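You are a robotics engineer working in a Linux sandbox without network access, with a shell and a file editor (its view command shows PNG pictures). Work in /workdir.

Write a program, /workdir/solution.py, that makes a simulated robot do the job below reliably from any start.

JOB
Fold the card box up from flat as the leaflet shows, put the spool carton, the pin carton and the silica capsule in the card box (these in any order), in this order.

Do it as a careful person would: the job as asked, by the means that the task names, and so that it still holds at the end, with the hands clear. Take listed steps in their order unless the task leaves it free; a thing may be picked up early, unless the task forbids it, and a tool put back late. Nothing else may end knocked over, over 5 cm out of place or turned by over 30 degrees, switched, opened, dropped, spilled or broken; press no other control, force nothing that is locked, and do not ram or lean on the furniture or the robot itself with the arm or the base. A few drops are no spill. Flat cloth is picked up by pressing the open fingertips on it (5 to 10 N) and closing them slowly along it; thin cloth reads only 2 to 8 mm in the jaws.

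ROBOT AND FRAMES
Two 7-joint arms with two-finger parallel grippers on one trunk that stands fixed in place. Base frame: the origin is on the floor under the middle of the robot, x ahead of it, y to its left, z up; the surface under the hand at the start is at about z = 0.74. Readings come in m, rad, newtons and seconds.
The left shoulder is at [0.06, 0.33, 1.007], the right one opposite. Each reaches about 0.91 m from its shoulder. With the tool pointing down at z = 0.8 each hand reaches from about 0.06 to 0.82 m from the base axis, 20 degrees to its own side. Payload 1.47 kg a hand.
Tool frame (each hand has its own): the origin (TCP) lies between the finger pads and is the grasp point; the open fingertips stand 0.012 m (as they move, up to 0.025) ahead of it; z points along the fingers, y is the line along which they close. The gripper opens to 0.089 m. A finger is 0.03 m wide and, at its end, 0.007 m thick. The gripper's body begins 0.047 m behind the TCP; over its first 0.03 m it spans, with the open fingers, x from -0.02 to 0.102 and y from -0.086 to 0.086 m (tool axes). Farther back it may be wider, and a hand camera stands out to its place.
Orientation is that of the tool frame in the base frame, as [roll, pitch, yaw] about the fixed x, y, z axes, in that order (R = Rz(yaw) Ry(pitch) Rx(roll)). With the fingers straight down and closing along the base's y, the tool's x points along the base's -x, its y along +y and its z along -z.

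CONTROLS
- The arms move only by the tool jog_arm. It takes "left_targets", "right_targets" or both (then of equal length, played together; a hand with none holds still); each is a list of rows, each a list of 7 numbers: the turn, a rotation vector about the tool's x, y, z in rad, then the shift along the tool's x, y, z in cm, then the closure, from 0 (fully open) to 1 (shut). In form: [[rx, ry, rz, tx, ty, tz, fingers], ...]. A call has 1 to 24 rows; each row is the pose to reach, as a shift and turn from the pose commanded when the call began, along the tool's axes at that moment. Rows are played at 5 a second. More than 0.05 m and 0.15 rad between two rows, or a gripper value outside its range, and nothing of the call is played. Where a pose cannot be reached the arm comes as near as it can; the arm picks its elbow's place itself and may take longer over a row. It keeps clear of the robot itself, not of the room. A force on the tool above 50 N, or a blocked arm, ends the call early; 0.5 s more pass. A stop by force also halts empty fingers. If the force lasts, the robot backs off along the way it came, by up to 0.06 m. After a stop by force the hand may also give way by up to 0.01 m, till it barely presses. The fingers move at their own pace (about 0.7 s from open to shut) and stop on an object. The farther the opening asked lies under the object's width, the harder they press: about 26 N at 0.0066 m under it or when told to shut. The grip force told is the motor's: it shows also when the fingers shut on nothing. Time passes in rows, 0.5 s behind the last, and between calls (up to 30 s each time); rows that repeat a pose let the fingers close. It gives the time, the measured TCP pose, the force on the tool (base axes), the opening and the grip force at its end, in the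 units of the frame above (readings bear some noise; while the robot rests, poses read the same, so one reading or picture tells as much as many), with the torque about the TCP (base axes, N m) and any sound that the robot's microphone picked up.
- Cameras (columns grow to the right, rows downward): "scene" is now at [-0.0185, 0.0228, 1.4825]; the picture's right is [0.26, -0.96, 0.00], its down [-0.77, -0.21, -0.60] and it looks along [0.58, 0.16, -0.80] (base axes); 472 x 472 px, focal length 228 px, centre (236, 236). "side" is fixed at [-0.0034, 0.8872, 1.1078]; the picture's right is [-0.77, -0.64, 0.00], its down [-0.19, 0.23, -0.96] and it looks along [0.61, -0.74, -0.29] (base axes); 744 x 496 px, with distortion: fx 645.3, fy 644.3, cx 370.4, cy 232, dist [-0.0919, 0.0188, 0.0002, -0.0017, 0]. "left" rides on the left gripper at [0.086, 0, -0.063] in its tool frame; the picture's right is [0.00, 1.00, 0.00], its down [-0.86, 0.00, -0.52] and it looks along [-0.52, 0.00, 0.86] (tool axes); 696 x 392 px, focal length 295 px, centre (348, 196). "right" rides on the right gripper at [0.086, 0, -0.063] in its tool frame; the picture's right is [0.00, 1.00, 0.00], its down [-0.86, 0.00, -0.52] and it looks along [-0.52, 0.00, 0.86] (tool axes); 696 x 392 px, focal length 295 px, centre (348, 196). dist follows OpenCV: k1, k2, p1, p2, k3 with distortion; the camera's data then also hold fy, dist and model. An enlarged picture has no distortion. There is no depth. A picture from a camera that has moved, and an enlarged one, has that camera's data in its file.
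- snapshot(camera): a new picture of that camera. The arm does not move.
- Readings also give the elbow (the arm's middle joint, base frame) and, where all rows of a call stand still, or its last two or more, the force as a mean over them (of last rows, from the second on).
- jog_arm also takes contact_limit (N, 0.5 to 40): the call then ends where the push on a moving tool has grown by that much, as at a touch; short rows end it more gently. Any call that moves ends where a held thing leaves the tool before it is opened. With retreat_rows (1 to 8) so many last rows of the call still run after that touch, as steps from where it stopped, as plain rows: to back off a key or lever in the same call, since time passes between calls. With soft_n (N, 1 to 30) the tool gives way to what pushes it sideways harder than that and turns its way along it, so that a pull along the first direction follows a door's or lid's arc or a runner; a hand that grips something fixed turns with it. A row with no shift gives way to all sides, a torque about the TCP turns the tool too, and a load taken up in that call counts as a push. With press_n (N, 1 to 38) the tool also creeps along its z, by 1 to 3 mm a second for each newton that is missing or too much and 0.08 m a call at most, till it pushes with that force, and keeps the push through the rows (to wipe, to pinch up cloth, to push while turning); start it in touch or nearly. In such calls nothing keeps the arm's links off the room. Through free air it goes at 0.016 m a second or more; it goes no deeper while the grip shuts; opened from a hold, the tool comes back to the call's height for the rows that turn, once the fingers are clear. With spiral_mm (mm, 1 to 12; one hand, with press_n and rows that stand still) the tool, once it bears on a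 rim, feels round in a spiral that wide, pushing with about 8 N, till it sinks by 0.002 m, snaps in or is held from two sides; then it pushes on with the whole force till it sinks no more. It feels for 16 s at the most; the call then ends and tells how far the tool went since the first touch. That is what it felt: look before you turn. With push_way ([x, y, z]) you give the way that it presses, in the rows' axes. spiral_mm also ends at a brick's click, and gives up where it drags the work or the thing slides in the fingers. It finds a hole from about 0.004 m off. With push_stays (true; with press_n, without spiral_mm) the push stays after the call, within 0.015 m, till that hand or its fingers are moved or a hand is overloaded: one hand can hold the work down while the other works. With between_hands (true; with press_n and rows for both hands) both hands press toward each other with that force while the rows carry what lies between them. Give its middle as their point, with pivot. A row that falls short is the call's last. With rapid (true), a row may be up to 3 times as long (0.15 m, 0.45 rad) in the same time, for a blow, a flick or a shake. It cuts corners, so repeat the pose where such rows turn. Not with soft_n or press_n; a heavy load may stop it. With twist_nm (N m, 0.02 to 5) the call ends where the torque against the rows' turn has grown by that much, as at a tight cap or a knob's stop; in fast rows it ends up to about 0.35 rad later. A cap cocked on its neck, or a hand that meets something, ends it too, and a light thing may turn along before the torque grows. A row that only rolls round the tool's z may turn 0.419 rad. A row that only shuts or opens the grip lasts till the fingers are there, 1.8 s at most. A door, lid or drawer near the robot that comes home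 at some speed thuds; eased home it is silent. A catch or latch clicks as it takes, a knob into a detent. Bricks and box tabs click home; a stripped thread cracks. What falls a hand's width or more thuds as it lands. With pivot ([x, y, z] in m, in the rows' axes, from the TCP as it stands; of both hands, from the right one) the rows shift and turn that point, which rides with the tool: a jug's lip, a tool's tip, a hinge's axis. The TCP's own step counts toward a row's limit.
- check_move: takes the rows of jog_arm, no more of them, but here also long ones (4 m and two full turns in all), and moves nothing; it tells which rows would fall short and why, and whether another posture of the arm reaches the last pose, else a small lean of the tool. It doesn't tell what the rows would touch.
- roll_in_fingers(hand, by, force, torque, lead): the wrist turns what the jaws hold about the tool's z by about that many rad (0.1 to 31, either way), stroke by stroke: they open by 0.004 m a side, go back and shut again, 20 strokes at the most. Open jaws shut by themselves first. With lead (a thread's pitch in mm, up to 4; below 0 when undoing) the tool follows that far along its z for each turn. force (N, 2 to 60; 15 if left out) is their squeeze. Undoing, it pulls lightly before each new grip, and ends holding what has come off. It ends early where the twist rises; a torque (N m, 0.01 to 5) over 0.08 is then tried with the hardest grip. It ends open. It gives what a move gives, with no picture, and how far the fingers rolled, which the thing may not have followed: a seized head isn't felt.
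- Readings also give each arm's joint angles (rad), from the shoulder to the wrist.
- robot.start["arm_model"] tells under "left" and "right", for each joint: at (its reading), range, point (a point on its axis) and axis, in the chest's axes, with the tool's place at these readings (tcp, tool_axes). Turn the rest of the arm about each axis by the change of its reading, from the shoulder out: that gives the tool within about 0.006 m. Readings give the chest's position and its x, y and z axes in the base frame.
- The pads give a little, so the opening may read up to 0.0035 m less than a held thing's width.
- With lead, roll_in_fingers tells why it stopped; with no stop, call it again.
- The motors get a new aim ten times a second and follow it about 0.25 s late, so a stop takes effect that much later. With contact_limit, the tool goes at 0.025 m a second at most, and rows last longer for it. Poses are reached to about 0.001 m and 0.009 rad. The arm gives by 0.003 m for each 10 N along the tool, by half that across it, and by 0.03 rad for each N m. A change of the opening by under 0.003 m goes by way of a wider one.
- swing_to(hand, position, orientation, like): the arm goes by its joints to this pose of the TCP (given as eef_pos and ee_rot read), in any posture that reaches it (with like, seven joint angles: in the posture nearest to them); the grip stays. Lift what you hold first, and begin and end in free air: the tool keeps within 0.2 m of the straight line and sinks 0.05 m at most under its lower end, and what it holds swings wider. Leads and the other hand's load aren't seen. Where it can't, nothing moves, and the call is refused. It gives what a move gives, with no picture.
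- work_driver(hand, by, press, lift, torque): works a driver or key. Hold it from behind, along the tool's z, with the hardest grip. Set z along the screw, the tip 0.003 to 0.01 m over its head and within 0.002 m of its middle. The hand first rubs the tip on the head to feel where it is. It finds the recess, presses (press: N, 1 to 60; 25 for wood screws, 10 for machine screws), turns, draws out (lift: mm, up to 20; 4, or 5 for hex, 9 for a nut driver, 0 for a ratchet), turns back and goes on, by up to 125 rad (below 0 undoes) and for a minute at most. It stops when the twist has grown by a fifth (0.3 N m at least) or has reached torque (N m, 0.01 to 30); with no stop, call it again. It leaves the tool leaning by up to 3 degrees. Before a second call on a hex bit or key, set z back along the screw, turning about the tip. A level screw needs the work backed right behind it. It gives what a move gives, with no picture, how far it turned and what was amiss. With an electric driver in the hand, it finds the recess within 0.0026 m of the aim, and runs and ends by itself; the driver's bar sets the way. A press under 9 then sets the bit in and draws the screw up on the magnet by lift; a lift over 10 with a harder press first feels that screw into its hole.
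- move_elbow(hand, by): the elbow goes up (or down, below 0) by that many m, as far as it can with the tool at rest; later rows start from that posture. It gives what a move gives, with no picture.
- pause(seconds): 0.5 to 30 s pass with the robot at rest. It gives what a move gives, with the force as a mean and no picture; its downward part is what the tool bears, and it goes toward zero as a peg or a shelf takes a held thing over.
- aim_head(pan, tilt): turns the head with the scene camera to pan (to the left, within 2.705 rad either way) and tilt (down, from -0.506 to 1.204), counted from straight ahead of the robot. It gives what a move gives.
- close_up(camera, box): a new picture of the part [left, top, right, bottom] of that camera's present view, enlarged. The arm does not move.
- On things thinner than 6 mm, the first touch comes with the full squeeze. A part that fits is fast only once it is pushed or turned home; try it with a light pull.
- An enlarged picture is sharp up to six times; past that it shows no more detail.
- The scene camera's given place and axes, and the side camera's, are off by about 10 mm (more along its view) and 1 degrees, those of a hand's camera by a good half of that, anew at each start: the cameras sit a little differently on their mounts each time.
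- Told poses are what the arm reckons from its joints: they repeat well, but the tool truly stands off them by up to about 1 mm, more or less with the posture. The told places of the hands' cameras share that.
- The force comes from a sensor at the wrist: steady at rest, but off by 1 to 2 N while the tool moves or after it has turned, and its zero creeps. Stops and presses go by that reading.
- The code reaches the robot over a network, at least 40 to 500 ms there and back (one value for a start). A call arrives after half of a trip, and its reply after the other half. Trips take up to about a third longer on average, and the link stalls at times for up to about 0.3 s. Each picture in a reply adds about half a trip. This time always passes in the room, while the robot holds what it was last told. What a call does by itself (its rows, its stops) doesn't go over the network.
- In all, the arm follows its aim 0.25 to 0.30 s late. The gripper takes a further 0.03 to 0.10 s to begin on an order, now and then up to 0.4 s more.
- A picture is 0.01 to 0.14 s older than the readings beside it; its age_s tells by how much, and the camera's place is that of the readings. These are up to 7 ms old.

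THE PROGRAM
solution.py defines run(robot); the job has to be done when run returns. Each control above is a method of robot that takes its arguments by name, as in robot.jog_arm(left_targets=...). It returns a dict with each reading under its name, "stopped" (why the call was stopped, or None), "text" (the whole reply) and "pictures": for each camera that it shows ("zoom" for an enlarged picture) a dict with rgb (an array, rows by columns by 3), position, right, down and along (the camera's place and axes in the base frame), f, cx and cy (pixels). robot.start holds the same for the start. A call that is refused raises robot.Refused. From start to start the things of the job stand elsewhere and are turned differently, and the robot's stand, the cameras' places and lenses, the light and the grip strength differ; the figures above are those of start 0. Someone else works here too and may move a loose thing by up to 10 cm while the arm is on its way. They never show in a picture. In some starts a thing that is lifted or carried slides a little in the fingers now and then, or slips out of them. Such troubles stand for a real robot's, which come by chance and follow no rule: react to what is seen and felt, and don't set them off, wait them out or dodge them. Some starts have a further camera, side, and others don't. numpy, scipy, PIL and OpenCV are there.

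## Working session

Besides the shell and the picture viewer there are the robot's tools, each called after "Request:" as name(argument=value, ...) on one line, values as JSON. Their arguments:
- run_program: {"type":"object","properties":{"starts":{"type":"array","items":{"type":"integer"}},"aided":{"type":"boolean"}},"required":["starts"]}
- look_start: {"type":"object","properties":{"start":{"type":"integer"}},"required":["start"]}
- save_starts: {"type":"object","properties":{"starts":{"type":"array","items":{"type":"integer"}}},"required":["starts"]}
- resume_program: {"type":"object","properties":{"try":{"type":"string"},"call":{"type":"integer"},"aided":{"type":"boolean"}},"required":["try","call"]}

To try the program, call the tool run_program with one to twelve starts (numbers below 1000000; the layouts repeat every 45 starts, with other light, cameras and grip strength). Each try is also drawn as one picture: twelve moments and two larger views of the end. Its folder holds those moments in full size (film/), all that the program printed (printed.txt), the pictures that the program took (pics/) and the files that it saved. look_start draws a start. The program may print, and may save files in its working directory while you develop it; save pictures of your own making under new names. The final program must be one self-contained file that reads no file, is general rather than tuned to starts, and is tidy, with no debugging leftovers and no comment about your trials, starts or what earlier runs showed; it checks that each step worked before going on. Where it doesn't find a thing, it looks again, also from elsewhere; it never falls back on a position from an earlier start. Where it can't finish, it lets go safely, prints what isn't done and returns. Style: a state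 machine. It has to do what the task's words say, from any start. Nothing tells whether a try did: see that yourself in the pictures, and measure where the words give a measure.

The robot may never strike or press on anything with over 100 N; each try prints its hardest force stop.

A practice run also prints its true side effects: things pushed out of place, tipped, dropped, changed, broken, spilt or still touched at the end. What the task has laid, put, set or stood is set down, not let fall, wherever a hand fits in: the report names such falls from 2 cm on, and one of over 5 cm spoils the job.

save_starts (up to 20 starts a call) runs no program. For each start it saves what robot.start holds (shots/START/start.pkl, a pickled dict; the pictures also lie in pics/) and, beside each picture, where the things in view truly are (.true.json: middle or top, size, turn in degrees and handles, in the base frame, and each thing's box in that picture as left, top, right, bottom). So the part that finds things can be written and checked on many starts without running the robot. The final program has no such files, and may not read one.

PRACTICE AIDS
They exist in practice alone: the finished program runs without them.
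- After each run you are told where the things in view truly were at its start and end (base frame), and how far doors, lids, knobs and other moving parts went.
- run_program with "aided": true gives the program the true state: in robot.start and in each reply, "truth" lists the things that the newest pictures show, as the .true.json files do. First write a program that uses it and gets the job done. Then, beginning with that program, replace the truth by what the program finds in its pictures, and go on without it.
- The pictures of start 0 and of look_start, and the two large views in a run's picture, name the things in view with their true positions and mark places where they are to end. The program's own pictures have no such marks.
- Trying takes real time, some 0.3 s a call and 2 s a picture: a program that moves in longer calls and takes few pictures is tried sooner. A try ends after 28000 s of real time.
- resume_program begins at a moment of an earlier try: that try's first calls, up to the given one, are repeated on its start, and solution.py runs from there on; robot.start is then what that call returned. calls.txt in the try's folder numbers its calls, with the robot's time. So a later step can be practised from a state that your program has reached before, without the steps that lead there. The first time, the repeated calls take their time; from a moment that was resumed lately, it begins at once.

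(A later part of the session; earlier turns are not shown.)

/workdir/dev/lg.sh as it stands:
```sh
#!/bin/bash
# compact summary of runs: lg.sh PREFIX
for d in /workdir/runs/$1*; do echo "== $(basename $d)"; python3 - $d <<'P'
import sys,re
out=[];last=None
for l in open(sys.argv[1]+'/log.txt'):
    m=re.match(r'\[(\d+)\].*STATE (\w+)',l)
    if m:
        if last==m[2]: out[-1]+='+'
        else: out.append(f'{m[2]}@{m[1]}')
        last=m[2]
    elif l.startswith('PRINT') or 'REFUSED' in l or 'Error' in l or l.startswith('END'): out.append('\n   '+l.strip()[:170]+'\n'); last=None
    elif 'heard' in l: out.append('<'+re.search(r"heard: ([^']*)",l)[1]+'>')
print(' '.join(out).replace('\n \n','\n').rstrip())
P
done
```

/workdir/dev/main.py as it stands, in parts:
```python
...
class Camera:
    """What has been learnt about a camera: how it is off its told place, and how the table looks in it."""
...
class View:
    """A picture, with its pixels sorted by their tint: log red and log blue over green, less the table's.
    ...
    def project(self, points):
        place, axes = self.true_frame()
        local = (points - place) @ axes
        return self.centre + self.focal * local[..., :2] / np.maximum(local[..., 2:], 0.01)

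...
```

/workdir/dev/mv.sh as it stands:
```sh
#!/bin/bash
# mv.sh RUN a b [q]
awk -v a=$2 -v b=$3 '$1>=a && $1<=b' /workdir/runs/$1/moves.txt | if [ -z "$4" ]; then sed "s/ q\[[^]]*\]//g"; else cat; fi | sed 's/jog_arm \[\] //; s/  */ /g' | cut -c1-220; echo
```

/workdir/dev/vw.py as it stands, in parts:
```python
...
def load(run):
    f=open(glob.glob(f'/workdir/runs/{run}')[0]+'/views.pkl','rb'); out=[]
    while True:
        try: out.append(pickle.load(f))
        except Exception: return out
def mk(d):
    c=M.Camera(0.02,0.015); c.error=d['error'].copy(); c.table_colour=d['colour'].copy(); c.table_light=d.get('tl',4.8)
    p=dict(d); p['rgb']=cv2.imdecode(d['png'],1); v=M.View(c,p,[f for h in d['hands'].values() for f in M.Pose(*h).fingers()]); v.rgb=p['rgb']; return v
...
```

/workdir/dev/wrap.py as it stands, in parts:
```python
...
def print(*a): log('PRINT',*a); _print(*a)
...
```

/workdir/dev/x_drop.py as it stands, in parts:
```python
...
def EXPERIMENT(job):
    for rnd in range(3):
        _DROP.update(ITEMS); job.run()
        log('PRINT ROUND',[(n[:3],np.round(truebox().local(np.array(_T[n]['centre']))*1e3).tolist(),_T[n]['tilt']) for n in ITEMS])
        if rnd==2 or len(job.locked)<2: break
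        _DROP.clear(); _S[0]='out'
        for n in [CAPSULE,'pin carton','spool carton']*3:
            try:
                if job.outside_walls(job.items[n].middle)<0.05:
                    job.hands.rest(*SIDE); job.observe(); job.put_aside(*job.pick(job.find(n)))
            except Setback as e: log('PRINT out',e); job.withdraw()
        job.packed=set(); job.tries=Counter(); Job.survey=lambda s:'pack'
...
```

```bash
cd /workdir && dev/lg.sh 034 2>&1 | sed -n '/== 034_start3$/,$p' | tr -d '\n' | sed 's/  */ /g; s/PRINT pack: /|/g; s/PRINT ROUND/\nROUND/g; s/== /\n== /g' ; echo; cat dev/wrap.py; cat dev/vw.py
```

```text
== 034_start3survey@0 make_room@27+ slide@48++ fold_wall@64 make_room@85 turn_box@90+ fold_wall@103 make_room@121 fold_ear@126++++ raise_end@203++ roll_end@236 <click, click>+ <click, click>+ pack@293 |DROP spool carton d=-0.019 pack@312+ |DROP pin carton d=0.014 pack@356+ |DROP silica capsule d=0.023 pack@391+ check@417 PRINT The box is folded and holds the spool carton, the pin carton and the silica capsule. 
ROUND [('spo', [46.0, -0.0, 19.0], 90), ('pin', [-46.0, 0.0, 19.0], 180), ('sil', [6.0, 1.0, 27.0], 33)] pack@475 |DROP spool carton d=0.019 pack@491+ |DROP pin carton d=0.023 pack@527 |the pin carton had to be drawn clear first pack@540+ |DROP silica capsule d=0.004 pack@574 |the silica capsule had to be drawn clear first pack@592 |the silica capsule had to be drawn clear first pack@610 |the silica capsule had to be drawn clear first pack@628+ check@630 PRINT The box is folded and holds the spool carton, the pin carton and the silica capsule. 
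ROUND [('spo', [46.0, -0.0, 19.0], 90), ('pin', [-47.0, 1.0, 19.0], 180), ('sil', [8.0, 20.0, 22.0], 88)] PRINT out the silica capsule had to be drawn clear first PRINT out the right hand lost what it held PRINT out a finger met something beside the spool carton PRINT out the silica capsule had to be drawn clear first PRINT out a finger met something beside the spool carton PRINT out the left hand lost what it held pack@766 |the spool carton had to be drawn clear first pack@786 |the spool carton had to be drawn clear first pack@806 |the spool carton had to be drawn clear first pack@826 |the spool carton had to be drawn clear first pack@846 |the spool carton had to be drawn clear first pack@866 |the spool carton had to be drawn clear first pack@886 |the spool carton had to be drawn clear first pack@906 |the spool carton had to be drawn clear first pack@926 |the spool carton had to be drawn clear first pack@946 |the spool carton had to be drawn clear first pack@966 |the spool carton had to be drawn clear first pack@986 |the spool carton had to be drawn clear first pack@1006 |the spool carton had to be drawn clear first pack@1026 |the spool carton had to be drawn clear first PRINT Gave up at 'pack' (last trouble: the spool carton had to be drawn clear first). Not done: putting the spool carton in, putting the pin carton in, putting the silica 
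ROUND [('spo', [72.0, 21.0, 48.0], 90), ('pin', [-251.0, 145.0, 16.0], 180), ('sil', [-0.0, 160.0, 20.0], 88)] END 1046 1762.4 real 1512
== 034_start34survey@0 make_room@27++ slide@65++ fold_wall@81 make_room@102 turn_box@107+ fold_wall@120 make_room@138 fold_ear@143++++ raise_end@220++ roll_end@253 <click, click>+ <click, click>+ pack@311 |DROP spool carton d=0.020 pack@330++ |DROP pin carton d=0.025 pack@400 |the pin carton had to be drawn clear first pack@414+ |DROP silica capsule d=-0.003 pack@448 |the silica capsule had to be drawn clear first pack@467+ check@492 PRINT The box is folded and holds the spool carton, the pin carton and the silica capsule. 
ROUND [('spo', [45.0, 0.0, 19.0], 0), ('pin', [-49.0, 1.0, 19.0], 0), ('sil', [3.0, -2.0, 22.0], 88)] pack@549 |the spool carton lies elsewhere now pack@561 |DROP spool carton d=-0.007 pack@576+ |DROP pin carton d=0.019 pack@612+ |DROP silica capsule d=0.012 pack@653 |the silica capsule is not to be seen pack@670 |the silica capsule is not to be seen pack@687 |the silica capsule is not to be seen pack@704 |the silica capsule is not to be seen pack@721 |the silica capsule is not to be seen pack@738 |the silica capsule is not to be seen pack@755 |the silica capsule is not to be seen pack@772 |the silica capsule is not to be seen PRINT Gave up at 'pack' (last trouble: the silica capsule is not to be seen). Not done: putting the silica capsule in. 
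ROUND [('spo', [40.0, 3.0, 19.0], 180), ('pin', [-49.0, 1.0, 19.0], 180), ('sil', [47.0, 142.0, 17.0], 180)] pack@827 |the silica capsule is not to be seen pack@847 |the silica capsule is not to be seen pack@866 |the silica capsule is not to be seen pack@885 |the silica capsule is not to be seen pack@904 |the silica capsule is not to be seen pack@923 |the silica capsule is not to be seen pack@942 |the silica capsule is not to be seen pack@961 |the silica capsule is not to be seen pack@980 |the silica capsule is not to be seen pack@999 |the silica capsule is not to be seen pack@1018 |the silica capsule is not to be seen pack@1037 |the silica capsule is not to be seen pack@1056 |the silica capsule is not to be seen pack@1075 |the silica capsule is not to be seen PRINT Gave up at 'pack' (last trouble: the silica capsule is not to be seen). Not done: putting the spool carton in, putting the pin carton in, putting the silica capsule 
ROUND [('spo', [83.0, 295.0, 16.0], 180), ('pin', [-166.0, 230.0, 16.0], 180), ('sil', [46.0, 143.0, 17.0], 180)] END 1094 1619.1 real 1406

# ======================= dev wrapper =======================
import pickle as _pk, time as _tm, traceback as _tb
np.set_printoptions(precision=4,suppress=True,linewidth=200)
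_L=open('log.txt','w')
def log(*a): _print(*a,file=_L); _L.flush()
_print=print
def print(*a): log('PRINT',*a); _print(*a)
_T={}; _SEEN=set(); _N=[0]; _PICS=[]; _NOW=[0]
class _Rob:
    def __init__(s,r):
        s._r=r; s.Refused=r.Refused; s.start=dict(r.start); s._note(r.start)
    def _note(s,r):
        tr=r.get('truth') or []
        if tr: _SEEN.clear()
        for t in tr: _T[t['name']]=t; _SEEN.add(t['name'])
        _NOW[0]=r.get('time',_NOW[0])
    def __getattr__(s,n):
        f=getattr(s._r,n)
        def g(**k):
            try: r=f(**k)
            except s.Refused as e:
                log('   REFUSED',n,str(e)[:300],k if n=='swing_to' else ''); raise
            _N[0]+=1; s._note(r)
            ex=[l for l in r['text'].split('\n') if l and not l.startswith(('left_','right_','chest','head','time')) and 'joints allow' not in l and not l.startswith('stops so far')]
            if ex and n not in('snapshot','close_up'): log(f'   ![{_N[0]}]',n,[e.replace('the force on the tool changed by as much as was asked; the commanded pose now lies on the row\'s line, as far along as the tool got','touch')[:230] for e in ex])
            if n in('jog_arm','swing_to','pause'):
                _C.write(f"{_N[0]} {_NOW[0]:.1f} {n} {[x for x in k if 'targets' not in x] if n=='jog_arm' else ''} "+' | '.join(f"{h[0]} {np.round(r[h+'_eef_pos'],4)} F{np.round(r[h+'_wrist_force'],1)} w{r[h+'_grip_width']:.4f} q{np.round(r[h+'_joint angles'],1)}" for h in SIDE if n=='pause' or h+'_targets' in k or k.get('hand')==h)+'\n'); _C.flush()
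            return r
        return g
_C=open('moves.txt','w')
def truebox(yaw0=0):
    if 'card box' not in _T: return None
    b=_T['card box']; yaw=np.radians(b['yaw']); e=np.array([np.cos(yaw),np.sin(yaw)]); n=np.array([-e[1],e[0]]); c=np.array(b['centre'][:2])
    A=[[1,0,0],[0,1,0],[0,0,0.057]]; y=[0,0,0]
    for k,(a,d) in {'left outer wall':(-.1083,0),'right outer wall':(.1083,0),'front wall':(0,-.0666),'back wall':(0,.0666)}.items():
        if 'card box '+k in _SEEN:
            r=a*e+d*n; y+=list(_T['card box '+k]['pivot'][:2]-c-r); A+=[[1,0,-r[1]],[0,1,r[0]]]
    x=np.linalg.lstsq(np.array(A),np.array(y),rcond=None)[0]
    Y=np.degrees(yaw+x[2])+90; f=1
    if abs(wrap(Y-yaw0))>90: Y+=180; f=-1
    V={'x':c[0]+x[0],'y':c[1]+x[1],'yaw':wrap(Y)}; g=lambda n:_T.get('card box '+n,{}).get('now',0)
    for w,k in(('front',-f),('back',f)):
        V['wall',k]=g(w+' wall')
        for d,s in(('left',f),('right',-f)):
            V['ear',s,k]=g(f'{d} {w} ear'); V['outer',s]=g(d+' outer wall'); V['top',s]=g(d+' wall top'); V['inner',s]=g(d+' inner wall')
    return Box(V)
def _nm(n): return n[0][0].upper()+(('r','','l')[n[1]+1] if n[0]!='wall' else '')+(('f','','b')[n[-1]+1] if n[0] in('wall','ear') else '')
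def show(box,tag=''):
    t=truebox(box['yaw'])
    s=f"  [{_N[0]}] {tag} ({box['x']:.3f},{box['y']:.3f},{box['yaw']:.1f})"
    if t: s+=f" err({(box['x']-t['x'])*1e3:.1f},{(box['y']-t['y'])*1e3:.1f},{box['yaw']-t['yaw']:.1f})"
    log(s,' '.join(f"{_nm(n)}={box[n]:.0f}"+(f"/{t[n]:.0f}" if t else '') for n in CREASES if abs(box[n])>3 or t and abs(t[n])>3))
_vi=View.__init__
def _v(s,camera,picture,*a):
    _vi(s,camera,picture,*a); s.n=_N[0]; t=truebox()
    d={k:picture[k] for k in('position','right','down','along','f','cx','cy')}
    d['png']=cv2.imencode('.png',np.asarray(picture['rgb']))[1]
    d.update(n=_N[0],cam=[k for k,c in _J[0].cameras.items() if c is camera][0],error=camera.error.copy(),colour=camera.table_colour.copy(),tl=camera.table_light,true=t and t.values,T={k:v for k,v in _T.items() if not k.startswith('card box ')},state=_S[0],box=_J[0].box and _J[0].box.values,hands={h:(m.place,m.axes,m.width) for h in SIDE for m in [_J[0].hands.measured(h)]})
    _pk.dump(d,_P); _P.flush()
View.__init__=_v; _P=open('views.pkl','wb'); _J=[None]; _S=['']; _MF=[]
_mf=misfit
def misfit(b,v):
    m=_mf(b,v); _MF.append(round(m*1e4,1)); return m
_ob=Job.observe
def _o(s,*v,**k):
    _MF.clear(); t=_tm.process_time()
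    try: return _ob(s,*v,**k)
    finally: show(s.box,f'obs {[float(m) for m in _MF]} {_tm.process_time()-t:.1f}s')
Job.observe=_o
def _li(tag,name,it):
    t=_T.get(name)
    log(f'  [{_N[0]}] {tag}',name,None if it is None else f'{it.middle} yaw {wrap(bearing(it.axes[:,0]),180):.0f} slope {it.slope():.0f} up {it.axes[2,2]:.2f}',f"err {np.round((it.middle-t['centre'])*1e3,1)} {wrap(bearing(it.axes[:,0])-t['yaw']-90,180)*(name!=CAPSULE):.0f} tilt {t['tilt']}" if t and it else t and (t['centre'],t['tilt']) or '')
    return it
_fi=find_item; _ft=find_tumbled
def find_item(name,view,*a,**k): return _li('item',name,_fi(name,view,*a,**k))
def find_tumbled(name,views): return _li('TUMBLED',name,_ft(name,views))
def _state(n):
    f=getattr(Job,n)
    def g(s):
        _S[0]=n; log(f'[{_N[0]}] t={_NOW[0]:.0f} STATE {n} clicks {s.hands.clicks}')
        _pk.dump((_N[0],n,_dump(s)),_K); _K.flush()
        r=f(s)
        if n=='survey': show(s.box,f'survey {[float(m) for m in _MF]}'); log('  table',s.table.front,s.table.right,'spot',s.spot['y'],*[f'{k} {c.error}' for k,c in s.cameras.items()])
        return r
    setattr(Job,n,g)
_K=open('states.pkl','wb')
_CL={c.__name__:c for c in(Box,Item,Table,Camera,Pose,View)}
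def _enc(o):
    if type(o).__name__ in _CL: return ('OBJ',type(o).__name__,_enc({k:(np.zeros(v.shape,bool) if k=='card' else v) for k,v in o.__dict__.items() if not(isinstance(o,View) and k in('light','tint','table'))}))
    if type(o) is dict: return {k:_enc(v) for k,v in o.items()}
    return o
def _dec(o):
    if type(o) is tuple and len(o)==3 and isinstance(o[0],str) and o[0]=='OBJ':
        x=object.__new__(_CL[o[1]]); x.__dict__.update(_dec(o[2])); return x
    if type(o) is dict: return {k:_dec(v) for k,v in o.items()}
    return o
def _dump(s): return _enc({'job':{k:v for k,v in s.__dict__.items() if k not in('robot','hands')},'hands':{k:v for k,v in s.hands.__dict__.items() if k not in('robot','reply','arms')},'model':{k:s.robot.start[k] for k in('arm_model','chest position')}})
for _n in Job.TRIES: _state(_n)
def run(robot):
    r=_Rob(robot); t0=_tm.time()
    if RESUME:
        import zlib,base64
        _N[0],st,d=_pk.loads(zlib.decompress(base64.b64decode(RESUME))); d=_dec(d)
        r.start=dict(r.pause(seconds=0.5)); r.start.update(d['model'])
    j=_J[0]=Job(r)
    if RESUME: j.__dict__.update(d['job']); j.hands.__dict__.update(d['hands']); j.tries[st]-=1; j.survey=lambda:st; j.tries['survey']=0
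    try: EXPERIMENT(j) if 'EXPERIMENT' in globals() else j.run()
    except Exception: log(_tb.format_exc()); _print('CRASH')
    log('END',_N[0],_NOW[0],'real',round(_tm.time()-t0))
    if j.box: show(j.box,'end')
"""offline view tools: load(run) -> list of dicts; mk(d) -> View; draw(d, box)"""
import sys,pickle,glob,cv2,numpy as np
sys.path.insert(0,'/workdir/dev')
import main as M
def load(run):
    f=open(glob.glob(f'/workdir/runs/{run}')[0]+'/views.pkl','rb'); out=[]
    while True:
        try: out.append(pickle.load(f))
        except Exception: return out
def mk(d):
    c=M.Camera(0.02,0.015); c.error=d['error'].copy(); c.table_colour=d['colour'].copy(); c.table_light=d.get('tl',4.8)
    p=dict(d); p['rgb']=cv2.imdecode(d['png'],1); v=M.View(c,p,[f for h in d['hands'].values() for f in M.Pose(*h).fingers()]); v.rgb=p['rgb']; return v
def draw(d,box=None,masks=True):
    v=mk(d); im=v.rgb[...,::-1].copy()
    box=box or (M.Box(d['true']) if d['true'] else d['box'] and M.Box(d['box']))
    m=np.zeros_like(im); m[v.card>0.5]=(60,120,200); m[v.table]=(120,120,120)
    if box:
        s=v.silhouette(box.folded('solid')); cs=cv2.findContours(s,cv2.RETR_LIST,cv2.CHAIN_APPROX_NONE)[0]
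        cv2.drawContours(m,cs,-1,(0,255,0),1)
    cv2.putText(im,f"{d['n']} {d['cam']} {d['state']}",(5,18),0,0.6,(0,0,255),2)
    return np.hstack([im,m]) if masks else im
def grid(ims,cols,h=None):
    h=h or max(i.shape[0] for i in ims); ims=[cv2.resize(i,(int(i.shape[1]*h/i.shape[0]),h),interpolation=cv2.INTER_AREA) for i in ims]
    rows=[np.hstack(ims[i:i+cols]) for i in range(0,len(ims),cols)]; W=max(r.shape[1] for r in rows)
    return np.vstack([np.pad(r,((0,0),(0,W-r.shape[1]),(0,0))) for r in rows])
if __name__=='__main__':
    # vw.py RUN m|p cols height n1 n2 ...
    D=load(sys.argv[1]); ns=list(map(int,sys.argv[5:]))
    cv2.imwrite('/workdir/dev/m.png',grid([draw(d,masks=sys.argv[2]=='m') for d in D if d['n'] in ns],int(sys.argv[3]),int(sys.argv[4])))
```

```bash
cd /workdir && grep -n "" runs/034_start34/log.txt | sed -n '/\[653\] t=/,/\[687\] t=/p' | cut -c1-220 | head -50; python3 - <<'P'
import sys; sys.path.insert(0,'dev')
import vw
D=vw.load('034_start34')
print([(d['n'],d['cam']) for d in D if 653<=d['n']<=670])
D=vw.load('034_start17')
print([(d['n'],d['cam']) for d in D if 373<=d['n']<=446])
P
```

```text
242:[653] t=1069 STATE pack clicks 0
243:  [654] obs [1.7] 0.2s (0.432,0.027,11.0) err(-1.3,-2.5,0.2) Wf=87/88 Wb=88/87 Elf=88/90 Elb=93/90 Ol=89/90 Tl=73/91 Il=90/89 Erf=83/90 Erb=83/90 Or=90/90 Tr=76/92 Ir=90/88
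244:  [655] item silica capsule None ([0.564, 0.103, 0.757], 180)
245:  [656] item silica capsule None ([0.564, 0.103, 0.757], 180)
246:  [657] item silica capsule None ([0.564, 0.103, 0.757], 180)
247:  [659] item silica capsule None ([0.564, 0.103, 0.757], 180)
248:  [662] item silica capsule None ([0.564, 0.103, 0.757], 180)
249:  [664] item silica capsule None ([0.564, 0.103, 0.757], 180)
250:  [667] item silica capsule None ([0.564, 0.103, 0.757], 180)
251:  [669] item silica capsule None ([0.564, 0.103, 0.757], 180)
252:PRINT pack: the silica capsule is not to be seen
253:[670] t=1092 STATE pack clicks 0
254:  [671] obs [1.6] 0.3s (0.432,0.027,11.0) err(-1.3,-2.5,0.2) Wf=87/88 Wb=88/87 Elf=88/90 Elb=93/90 Ol=89/90 Tl=72/91 Il=90/89 Erf=83/90 Erb=83/90 Or=90/90 Tr=75/92 Ir=90/88
255:  [672] item silica capsule None ([0.564, 0.103, 0.757], 180)
256:  [673] item silica capsule None ([0.564, 0.103, 0.757], 180)
257:  [674] item silica capsule None ([0.564, 0.103, 0.757], 180)
258:  [676] item silica capsule None ([0.564, 0.103, 0.757], 180)
259:  [679] item silica capsule None ([0.564, 0.103, 0.757], 180)
260:  [681] item silica capsule None ([0.564, 0.103, 0.757], 180)
261:  [684] item silica capsule None ([0.564, 0.103, 0.757], 180)
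262:  [686] item silica capsule None ([0.564, 0.103, 0.757], 180)
263:PRINT pack: the silica capsule is not to be seen
264:[687] t=1113 STATE pack clicks 0
[(654, 'scene'), (655, 'scene'), (656, 'scene'), (657, 'scene'), (659, 'left'), (662, 'right'), (664, 'right'), (667, 'left'), (669, 'left')]
[(374, 'scene'), (375, 'scene'), (376, 'scene'), (377, 'scene'), (380, 'right'), (388, 'scene'), (389, 'scene'), (390, 'scene'), (393, 'right'), (401, 'scene'), (402, 'scene'), (403, 'scene'), (406, 'right'), (414, 'scene'), (415, 'scene'), (416, 'scene'), (417, 'scene'), (418, 'scene'), (421, 'right'), (423, 'right'), (430, 'scene'), (431, 'scene'), (432, 'scene'), (433, 'scene'), (435, 'left'), (438, 'right'), (440, 'right'), (443, 'left'), (445, 'left')]
```

```bash
cd /workdir && python3 dev/vw.py 034_start34 p 3 330 655 659 669 && cp dev/m.png dev/m1.png && python3 dev/vw.py 034_start17 p 3 330 431 435 393 && python3 -c "
import cv2,numpy as np
a=cv2.imread('dev/m1.png');b=cv2.imread('dev/m.png');cv2.imwrite('dev/m.png',np.vstack([a,b]))"
```

```text
(no output)
```

View /workdir/dev/m.png

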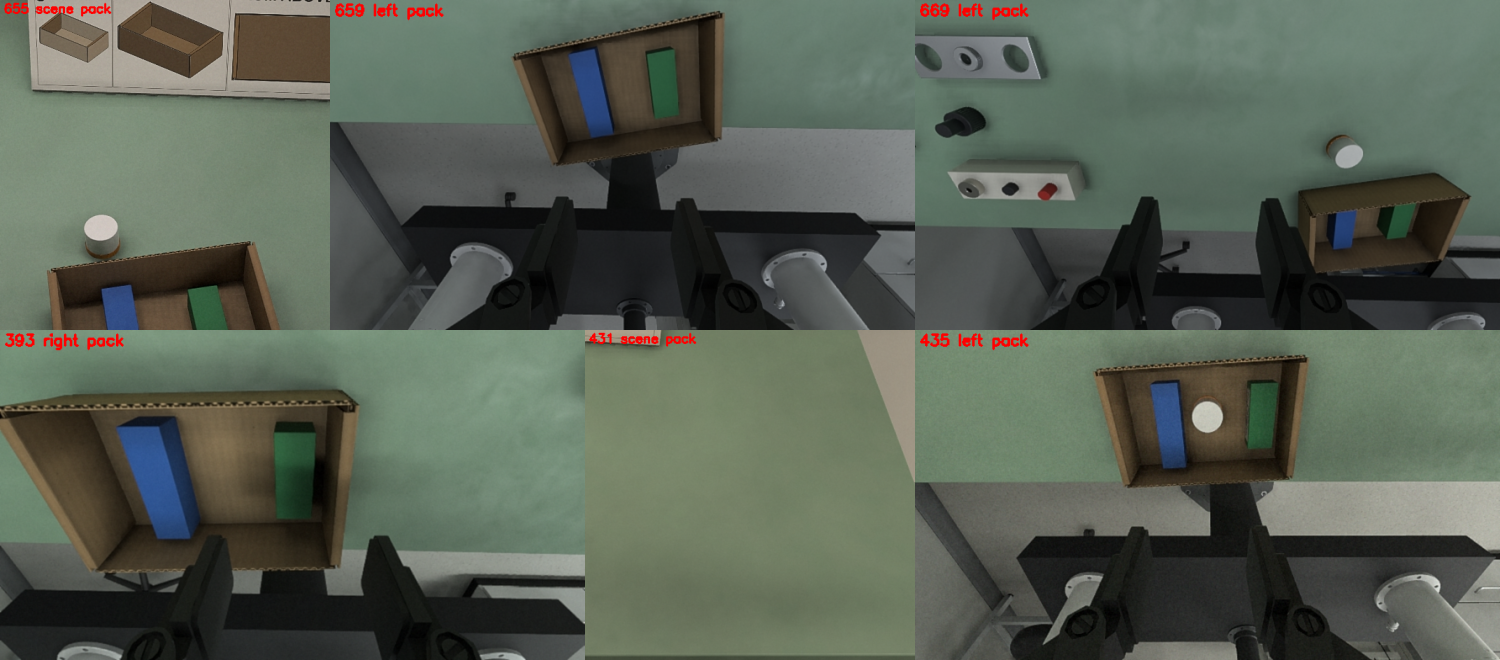

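```bash
cd /workdir && sed -n '/\[373\] t=/,/\[413\] t=/p' runs/034_start17/log.txt | cut -c1-200; dev/mv.sh 034_start17 378 387 | cut -c1-170; echo; sed -n '/\[574\] t=/,/\[610\] t=/p' runs/034_start3/log.txt | cut -c1-200;  dev/mv.sh 034_start3 578 592 | cut -c1-170; ls runs/034_start21
```

```text
[373] t=659 STATE pack clicks 0
  [374] obs [0.0] 0.2s (0.430,0.082,2.5) err(1.1,-1.2,-0.2) Wf=89/88 Wb=88/87 Elf=86/90 Elb=91/90 Ol=88/90 Tl=85/91 Il=90/88 Erf=85/90 Erb=96/90 Or=89/90 Tr=86/91 Ir=90/88
  [375] item pin carton None ([0.436, 0.013, 0.759], 90)
  [376] item pin carton [0.4488 0.0133 0.756 ] yaw 2 slope 0 up 1.00 err [12.8  0.3 -3. ] -4 tilt 90
  [377] item silica capsule [ 0.5174 -0.257   0.757 ] yaw -74 slope 0 up 1.00 err [ 2.4 -2.   0. ] -0 tilt 0
  [380] item pin carton [0.4347 0.0132 0.7592] yaw 1 slope 0 up 1.00 err [-1.3  0.2  0.2] -5 tilt 90
   ![384] jog_arm ['stopped in row 15 (right hand): touch']
PRINT pack: the pin carton had to be drawn clear first
[387] t=679 STATE pack clicks 0
  [388] obs [0.0] 0.2s (0.431,0.084,2.7) err(0.4,-1.9,-0.0) Wf=89/88 Wb=88/87 Elf=86/90 Elb=91/90 Ol=88/90 Tl=84/91 Il=90/88 Erf=84/90 Erb=96/90 Or=90/90 Tr=85/91 Ir=90/88
  [389] item pin carton [0.4503 0.0147 0.756 ] yaw 2 slope 0 up 1.00 err [13.3 -0.3 -3. ] 29 tilt 90
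  [390] item silica capsule [ 0.5174 -0.257   0.757 ] yaw -45 slope 0 up 1.00 err [ 2.4 -2.   0. ] 0 tilt 0
  [393] item pin carton [0.4356 0.0148 0.7592] yaw 1 slope 0 up 1.00 err [-1.4 -0.2  0.2] 28 tilt 90
   ![397] jog_arm ['stopped in row 15 (right hand): touch']
PRINT pack: the pin carton had to be drawn clear first
[400] t=700 STATE pack clicks 0
  [401] obs [0.0] 0.3s (0.429,0.093,3.0) err(0.7,-1.6,-0.1) Wf=89/88 Wb=88/87 Elf=86/90 Elb=91/90 Ol=88/90 Tl=84/91 Il=90/88 Erf=85/90 Erb=96/90 Or=90/90 Tr=85/91 Ir=90/88
  [402] item pin carton [0.4479 0.022  0.756 ] yaw 2 slope 0 up 1.00 err [12.9  0.  -3. ] 28 tilt 90
  [403] item silica capsule [ 0.5174 -0.257   0.757 ] yaw 47 slope 0 up 1.00 err [ 2.4 -2.   0. ] -0 tilt 0
  [406] item pin carton [0.4335 0.022  0.7592] yaw 2 slope 0 up 1.00 err [-1.5  0.   0.2] 28 tilt 90
   ![410] jog_arm ['stopped in row 15 (right hand): touch']
PRINT pack: the pin carton had to be drawn clear first
[413] t=718 STATE pack clicks 0
378 663.0 swing_to r [0.4491 0.0124 0.9178] F[ 0. -0.3 -0.2] w0.0889
379 664.8 r [0.4488 0.0138 0.8975] F[ 0.1 -0.1 -0.2] w0.0600
381 666.0 r [0.4484 0.0133 0.9104] F[ 0.1 -0.1 -0.2] w0.0600
382 667.2 swing_to r [0.4347 0.0133 0.9393] F[ 0.2 -0.4 -0.2] w0.0600
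383 668.6 r [0.4345 0.0131 0.8495] F[ 0. -0.2 0.1] w0.0000
384 672.1 jog_arm ['contact_limit'] r [0.435 0.0137 0.7998] F[0.1 0.2 0.3] w0.0000
385 675.6 jog_arm ['press_n'] r [0.4423 0.0553 0.797 ] F[-0.2 0. 0. ] w0.0000
386 677.0 r [0.4415 0.0542 0.9098] F[ 0.1 0.1 -0.4] w0.0000
387 679.4 swing_to r [ 0.3297 -0.5201 0.98 ] F[0.2 0.3 0. ] w0.0000


[574] t=1015 STATE pack clicks 0
  [575] obs [0.0] 0.3s (0.401,0.038,2.1) err(-1.3,-0.1,-0.0) Wf=86/88 Wb=88/87 Elf=88/90 Elb=88/90 Ol=89/90 Tl=76/92 Il=90/88 Erf=85/90 Erb=93/90 Or=90/90 Tr=75/90 Ir=90/89
  [576] item silica capsule [0.4353 0.0418 0.757 ] yaw -89 slope 0 up 1.00 err [-15.7  -0.2  -5. ] -0 tilt 88
  [579] item silica capsule None ([0.451, 0.042, 0.762], 88)
  [586] TUMBLED silica capsule [0.4475 0.0416 0.7587] yaw -79 slope 0 up 0.13 err [-3.5 -0.4 -3.3] -0 tilt 88
   ![589] jog_arm ['stopped in row 14 (right hand): touch']
PRINT pack: the silica capsule had to be drawn clear first
[592] t=1046 STATE pack clicks 0
  [593] obs [0.0] 0.2s (0.401,0.038,2.1) err(-1.3,-0.1,-0.0) Wf=86/88 Wb=88/87 Elf=88/90 Elb=88/90 Ol=89/90 Tl=76/92 Il=90/88 Erf=85/90 Erb=93/90 Or=90/90 Tr=75/90 Ir=90/89
  [594] item silica capsule [0.4025 0.0447 0.757 ] yaw 82 slope 0 up 1.00 err [-14.5  -0.3  -5. ] 0 tilt 88
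  [597] item silica capsule None ([0.417, 0.045, 0.762], 88)
  [604] TUMBLED silica capsule [0.4134 0.0439 0.7582] yaw -76 slope 0 up 0.14 err [-3.6 -1.1 -3.8] -0 tilt 88
   ![607] jog_arm ['stopped in row 13 (right hand): touch']
PRINT pack: the silica capsule had to be drawn clear first
[610] t=1079 STATE pack clicks 0
578 1019.1 r [0.4353 0.042 0.8978] F[-0.3 0.6 -0.1] w0.0680
580 1020.4 r [0.435 0.0417 0.9103] F[-0.1 0.2 0.1] w0.0680
581 1022.9 swing_to r [0.4298 0.036 0.9402] F[-0.2 -0.1 0.2] w0.0680
583 1025.7 swing_to r [0.4301 0.0363 0.94 ] F[0. 0.6 0.2] w0.0680
585 1028.4 swing_to r [0.4302 0.0362 0.94 ] F[ 0.2 1. -0.5] w0.0680
587 1033.3 swing_to r [0.4472 0.0418 0.9398] F[-0.1 0.4 0.4] w0.0680
588 1034.8 r [0.4472 0.0413 0.8502] F[-0.2 0.1 -0.3] w0.0000
589 1038.1 jog_arm ['contact_limit'] r [0.4479 0.0419 0.8067] F[-0.1 -0.1 0.1] w0.0000
590 1041.6 jog_arm ['press_n'] r [0.4078 0.0427 0.8065] F[ 1.9 -0.2 6.2] w0.0000
591 1043.1 r [0.4058 0.0421 0.9074] F[-0.1 -0.1 0.5] w0.0000
592 1045.7 swing_to r [ 0.3287 -0.5198 0.9796] F[-0.3 -0.1 -0.2] w0.0000

calls.txt
film
film.png
log.txt
moves.txt
pics
printed.txt
solution.py
states.pkl
views.pkl
```

```bash
cd /workdir && sed -n '/\[766\] t=/,/\[786\] t=/p' runs/034_start3/log.txt | cut -c1-200;  dev/mv.sh 034_start3 770 786 | cut -c1-170; grep -h TUMBLED runs/034*/log.txt | cut -c1-170 | awk '!s[$4 $5 $6 $NF]++' | head -60
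```

```text
[766] t=1338 STATE pack clicks 0
  [767] obs [0.0] 0.3s (0.452,0.048,-7.5) err(-1.4,-0.6,0.1) Wf=89/88 Wb=86/85 Elf=88/90 Elb=88/90 Ol=88/90 Tl=70/92 Il=90/88 Erf=87/90 Erb=93/90 Or=89/90 Tr=69/90 Ir=90/90
  [768] item spool carton [0.51   0.1246 0.756 ] yaw -3 slope 0 up 1.00 err [ 22.    6.6 -33. ] -85 tilt 90
  [769] item pin carton [ 0.5762 -0.2259  0.756 ] yaw 10 slope 0 up 1.00 err [ 0.2 -0.9  0. ] -1 tilt 180
  [770] item silica capsule [0.6061 0.0141 0.757 ] yaw -48 slope 0 up 1.00 err [-16.9  -7.9  -3. ] -0 tilt 88
  [773] item spool carton None ([0.488, 0.118, 0.789], 90)
  [780] TUMBLED spool carton [0.4875 0.1187 0.7895] yaw -8 slope 41 up 0.76 err [-0.5  0.7  0.5] 90 tilt 90
   ![783] jog_arm ['stopped in row 11 (left hand): touch']
PRINT pack: the spool carton had to be drawn clear first
[786] t=1369 STATE pack clicks 0
771 1342.5 swing_to l [0.5103 0.1255 0.9181] F[ 0. -0.1 0. ] w0.0000
772 1344.5 l [0.5102 0.1244 0.8981] F[-0.2 0. 0. ] w0.0605
774 1345.7 l [0.5099 0.1248 0.9103] F[-0.1 0. -0.4] w0.0605
775 1348.6 swing_to l [0.4786 0.1147 0.9405] F[-0.1 0.1 0. ] w0.0605
777 1351.4 swing_to l [0.4787 0.1147 0.9403] F[-0.1 0. -0.1] w0.0605
779 1354.2 swing_to l [0.4786 0.1143 0.9404] F[-0.3 0.1 -0.1] w0.0605
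781 1357.3 swing_to l [0.4874 0.1183 0.9703] F[-0.1 0.1 -0.2] w0.0605
782 1358.8 l [0.4876 0.1188 0.8804] F[-0.1 -0.2 -0.1] w0.0000
783 1361.7 jog_arm ['contact_limit'] l [0.4874 0.1189 0.8447] F[0.2 0. 0. ] w0.0000
784 1365.2 jog_arm ['press_n'] l [0.4555 0.0913 0.8201] F[0.3 0. 0.1] w0.0000
785 1366.5 l [0.4553 0.0916 0.9099] F[-0.1 -0.2 0.1] w0.0000
786 1368.7 swing_to l [0.329 0.5206 0.9795] F[-0.1 0.1 -0.4] w0.0000

  [311] TUMBLED spool carton [0.4672 0.1342 0.8206] yaw -7 slope 1 up 0.05 err [ 1.2  1.2 -1.4] -0 tilt 4
  [400] TUMBLED silica capsule [ 0.4627 -0.0995  0.7646] yaw 18 slope 0 up 0.71 err [0.7 0.5 0.6] -0 tilt 37
  [461] TUMBLED spool carton [0.4188 0.083  0.7567] yaw 1 slope 1 up 0.99 err [-0.2  2.  -2.3] 1 tilt 0
  [501] TUMBLED spool carton [0.4667 0.0991 0.8201] yaw -59 slope 1 up 0.01 err [ 1.7  0.1 -0.9] -1 tilt 1
  [544] TUMBLED pin carton [ 0.4477 -0.0336  0.7811] yaw 47 slope 88 up -0.02 err [ 0.7 -1.6 -1.9] -63 tilt 90
  [598] TUMBLED silica capsule [0.4299 0.0346 0.7602] yaw 64 slope 0 up 0.14 err [-2.1 -0.4 -1.8] 0 tilt 88
  [616] TUMBLED silica capsule [0.3983 0.0356 0.7599] yaw 37 slope 0 up 0.12 err [-1.7 -0.4 -2.1] 0 tilt 88
  [634] TUMBLED silica capsule [0.4346 0.0385 0.7596] yaw 82 slope 0 up 0.14 err [-2.4 -1.5 -2.4] 0 tilt 88
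  [658] TUMBLED silica capsule [0.4425 0.0418 0.7588] yaw -59 slope 0 up 0.15 err [-2.5 -1.2 -3.2] -0 tilt 88
  [694] TUMBLED spool carton [0.4208 0.0857 0.7565] yaw -0 slope 0 up 0.16 err [ 0.8  1.7 -2.5] -0 tilt 0
  [711] TUMBLED silica capsule [0.4131 0.0445 0.7588] yaw -59 slope 0 up 0.13 err [-1.9 -1.5 -3.2] -0 tilt 88
  [729] TUMBLED spool carton [0.4208 0.0864 0.7563] yaw -1 slope 0 up 0.99 err [ 0.8  2.4 -2.7] 0 tilt 0
  [752] TUMBLED silica capsule [0.4191 0.0241 0.7611] yaw -55 slope 0 up 0.11 err [-1.9 -0.9 -1.9] -0 tilt 88
  [847] TUMBLED silica capsule [ 0.6242 -0.1162  0.757 ] yaw -71 slope 0 up 0.10 err [-1.8 -1.2 -3. ] -0 tilt 88
  [881] TUMBLED silica capsule [0.6018 0.1492 0.7593] yaw 50 slope 0 up -0.10 err [ 0.8  1.2 -0.7] 0 tilt 88
  [327] TUMBLED spool carton [0.4174 0.0825 0.7575] yaw -13 slope 1 up 1.00 err [ 0.4  0.5 -1.5] 21 tilt 90
  [404] TUMBLED silica capsule [ 0.4487 -0.0946  0.7635] yaw -38 slope 0 up 0.60 err [-1.3  0.4 -1.5] 0 tilt 46
  [433] TUMBLED silica capsule [0.4096 0.0452 0.7661] yaw -30 slope 0 up 0.80 err [-0.4 -0.8 -0.9] 0 tilt 33
  [586] TUMBLED silica capsule [0.4475 0.0416 0.7587] yaw -79 slope 0 up 0.13 err [-3.5 -0.4 -3.3] -0 tilt 88
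  [604] TUMBLED silica capsule [0.4134 0.0439 0.7582] yaw -76 slope 0 up 0.14 err [-3.6 -1.1 -3.8] -0 tilt 88
  [622] TUMBLED silica capsule [0.3812 0.0324 0.7599] yaw -78 slope 0 up 0.12 err [-2.8 -0.6 -2.1] -0 tilt 88
  [646] TUMBLED silica capsule [0.4188 0.0462 0.7586] yaw -88 slope 0 up 0.15 err [-3.2 -0.8 -3.4] -0 tilt 88
  [691] TUMBLED silica capsule [0.3858 0.0462 0.7587] yaw 84 slope 0 up 0.12 err [-3.2 -0.8 -3.3] 0 tilt 88
  [725] TUMBLED spool carton [0.3993 0.086  0.7579] yaw 2 slope 0 up -0.17 err [-0.7  1.  -1.1] 11 tilt 90
  [742] TUMBLED silica capsule [0.4283 0.0219 0.7588] yaw 81 slope 0 up 0.13 err [-2.7 -1.1 -3.2] 0 tilt 88
  [780] TUMBLED spool carton [0.4875 0.1187 0.7895] yaw -8 slope 41 up 0.76 err [-0.5  0.7  0.5] 90 tilt 90
  [800] TUMBLED spool carton [0.4886 0.1182 0.7898] yaw -8 slope 40 up 0.00 err [0.6 0.2 0.8] 90 tilt 90
  [820] TUMBLED spool carton [0.489  0.118  0.7893] yaw -8 slope 41 up 0.76 err [ 0.  -0.   0.3] 90 tilt 90
  [840] TUMBLED spool carton [0.4897 0.1175 0.7893] yaw -8 slope 40 up 0.01 err [-0.3  0.5  0.3] 90 tilt 90
  [860] TUMBLED spool carton [0.4904 0.1172 0.7895] yaw -8 slope 41 up 0.76 err [-0.6  0.2  0.5] 90 tilt 90
  [880] TUMBLED spool carton [0.4916 0.1167 0.7896] yaw -8 slope 41 up -0.01 err [-0.4  0.7  0.6] 89 tilt 90
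  [900] TUMBLED spool carton [0.4922 0.1164 0.7895] yaw -8 slope 40 up 0.00 err [0.2 0.4 0.5] 89 tilt 90
  [920] TUMBLED spool carton [0.4928 0.1162 0.7894] yaw -8 slope 40 up 0.76 err [-0.2  0.2  0.4] 89 tilt 90
  [940] TUMBLED spool carton [0.4933 0.1157 0.7895] yaw -8 slope 41 up 0.76 err [0.3 0.7 0.5] 89 tilt 90
  [960] TUMBLED spool carton [0.494  0.1154 0.7896] yaw -8 slope 41 up 0.01 err [-0.   0.4  0.6] 89 tilt 90
  [980] TUMBLED spool carton [0.4948 0.1147 0.7895] yaw -8 slope 41 up 0.76 err [-0.2  0.7  1.5] 89 tilt 90
  [1000] TUMBLED spool carton [0.4928 0.1146 0.7881] yaw -8 slope 39 up 0.78 err [-0.2  0.6  0.1] 89 tilt 90
  [1020] TUMBLED spool carton [0.4935 0.1139 0.7888] yaw -8 slope 39 up -0.01 err [-0.5 -0.1  0.8] 89 tilt 90
  [1040] TUMBLED spool carton [0.4937 0.1132 0.7883] yaw -8 slope 39 up 0.01 err [-0.3  0.2  0.3] 89 tilt 90
  [352] TUMBLED spool carton [0.5399 0.1377 0.784 ] yaw 3 slope 38 up 0.78 err [-0.1 -2.3 -2. ] 1 tilt 38
  [461] TUMBLED silica capsule [ 0.495  -0.0428  0.7943] yaw -21 slope 0 up 0.14 err [2.  0.2 3.3] 0 tilt 78
  [479] TUMBLED silica capsule [ 0.4748 -0.0466  0.7947] yaw 17 slope 0 up 0.12 err [1.8 0.4 3.7] 0 tilt 76
  [508] TUMBLED silica capsule [0.4351 0.0294 0.766 ] yaw 17 slope 0 up -0.12 err [ 1.1 -0.6  4. ] 0 tilt 88
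  [645] TUMBLED silica capsule [0.672  0.0302 0.7577] yaw -58 slope 0 up 0.06 err [ 2.   0.2 -2.3] 0 tilt 88
  [817] TUMBLED spool carton [0.4281 0.0692 0.756 ] yaw 11 slope 1 up 1.00 err [-0.9 -0.8 -3. ] 0 tilt 180
```

```bash
cd /workdir; python3 - <<'P'
import sys; sys.path.insert(0,'dev')
import vw,numpy as np,main as M,glob,cv2
np.set_printoptions(precision=2,suppress=True,linewidth=200)
for run in ['034_start34','034_start17']:
    k=0
    for d in vw.load(run):
        t=d['T'].get('silica capsule')
        if t and t['tilt']==180:
            v=vw.mk(d); p=v.project(np.array(t['centre'])+[0,0,0.017]).astype(int)
            if 0<p[0]<v.light.shape[1] and 0<p[1]<v.light.shape[0]:
                print(run,d['n'],d['cam'],v.tint[p[1],p[0]],round(float(v.light[p[1],p[0]]),2),'table colour',d['colour']); k+=1
                if k>7: break
# leaflet white / table colour over all shots
import pickle
cs=[]
for s in range(48):
    st=pickle.load(open(f'shots/{s}/start.pkl','rb'))
    for c in('scene','left','right'):
        cam=M.Camera(1,1); v=M.View(cam,st['pictures'][c],[np.array([[0,0,5.],[0,0.1,5],[0.1,0,5]])]); cs.append([*cam.table_colour,cam.table_light])
cs=np.array(cs); print(np.percentile(cs,[0,10,50,90,100],axis=0))
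P
```

```text
034_start34 654 scene [0.16 0.12] 0.59 table colour [-0.13 -0.15]
034_start34 655 scene [0.17 0.12] 0.56 table colour [-0.12 -0.15]
034_start34 657 scene [0.17 0.12] 0.57 table colour [-0.13 -0.16]
034_start34 664 right [0.17 0.12] 0.61 table colour [-0.16 -0.13]
034_start34 669 left [0.17 0.12] 0.41 table colour [-0.19 -0.12]
034_start34 671 scene [0.17 0.13] 0.58 table colour [-0.13 -0.15]
034_start34 672 scene [0.17 0.13] 0.58 table colour [-0.12 -0.15]
034_start34 674 scene [0.17 0.12] 0.57 table colour [-0.13 -0.16]
034_start17 430 scene [0.16 0.13] 0.48 table colour [-0.1  -0.23]
034_start17 433 scene [0.17 0.14] 0.47 table colour [-0.1  -0.23]
034_start17 435 left [0.16 0.13] 0.49 table colour [-0.16 -0.19]
034_start17 440 right [0.17 0.12] 0.4 table colour [-0.2  -0.17]
034_start17 443 left [0.16 0.13] 0.43 table colour [-0.16 -0.19]
034_start17 445 left [0.16 0.13] 0.51 table colour [-0.16 -0.19]
034_start17 447 scene [0.17 0.13] 0.47 table colour [-0.1  -0.23]
034_start17 450 scene [0.17 0.13] 0.47 table colour [-0.1  -0.23]
[[-0.3  -0.29  4.33]
 [-0.22 -0.21  4.58]
 [-0.16 -0.16  4.77]
 [-0.11 -0.12  4.91]
 [ 0.01 -0.07  5.27]]
```

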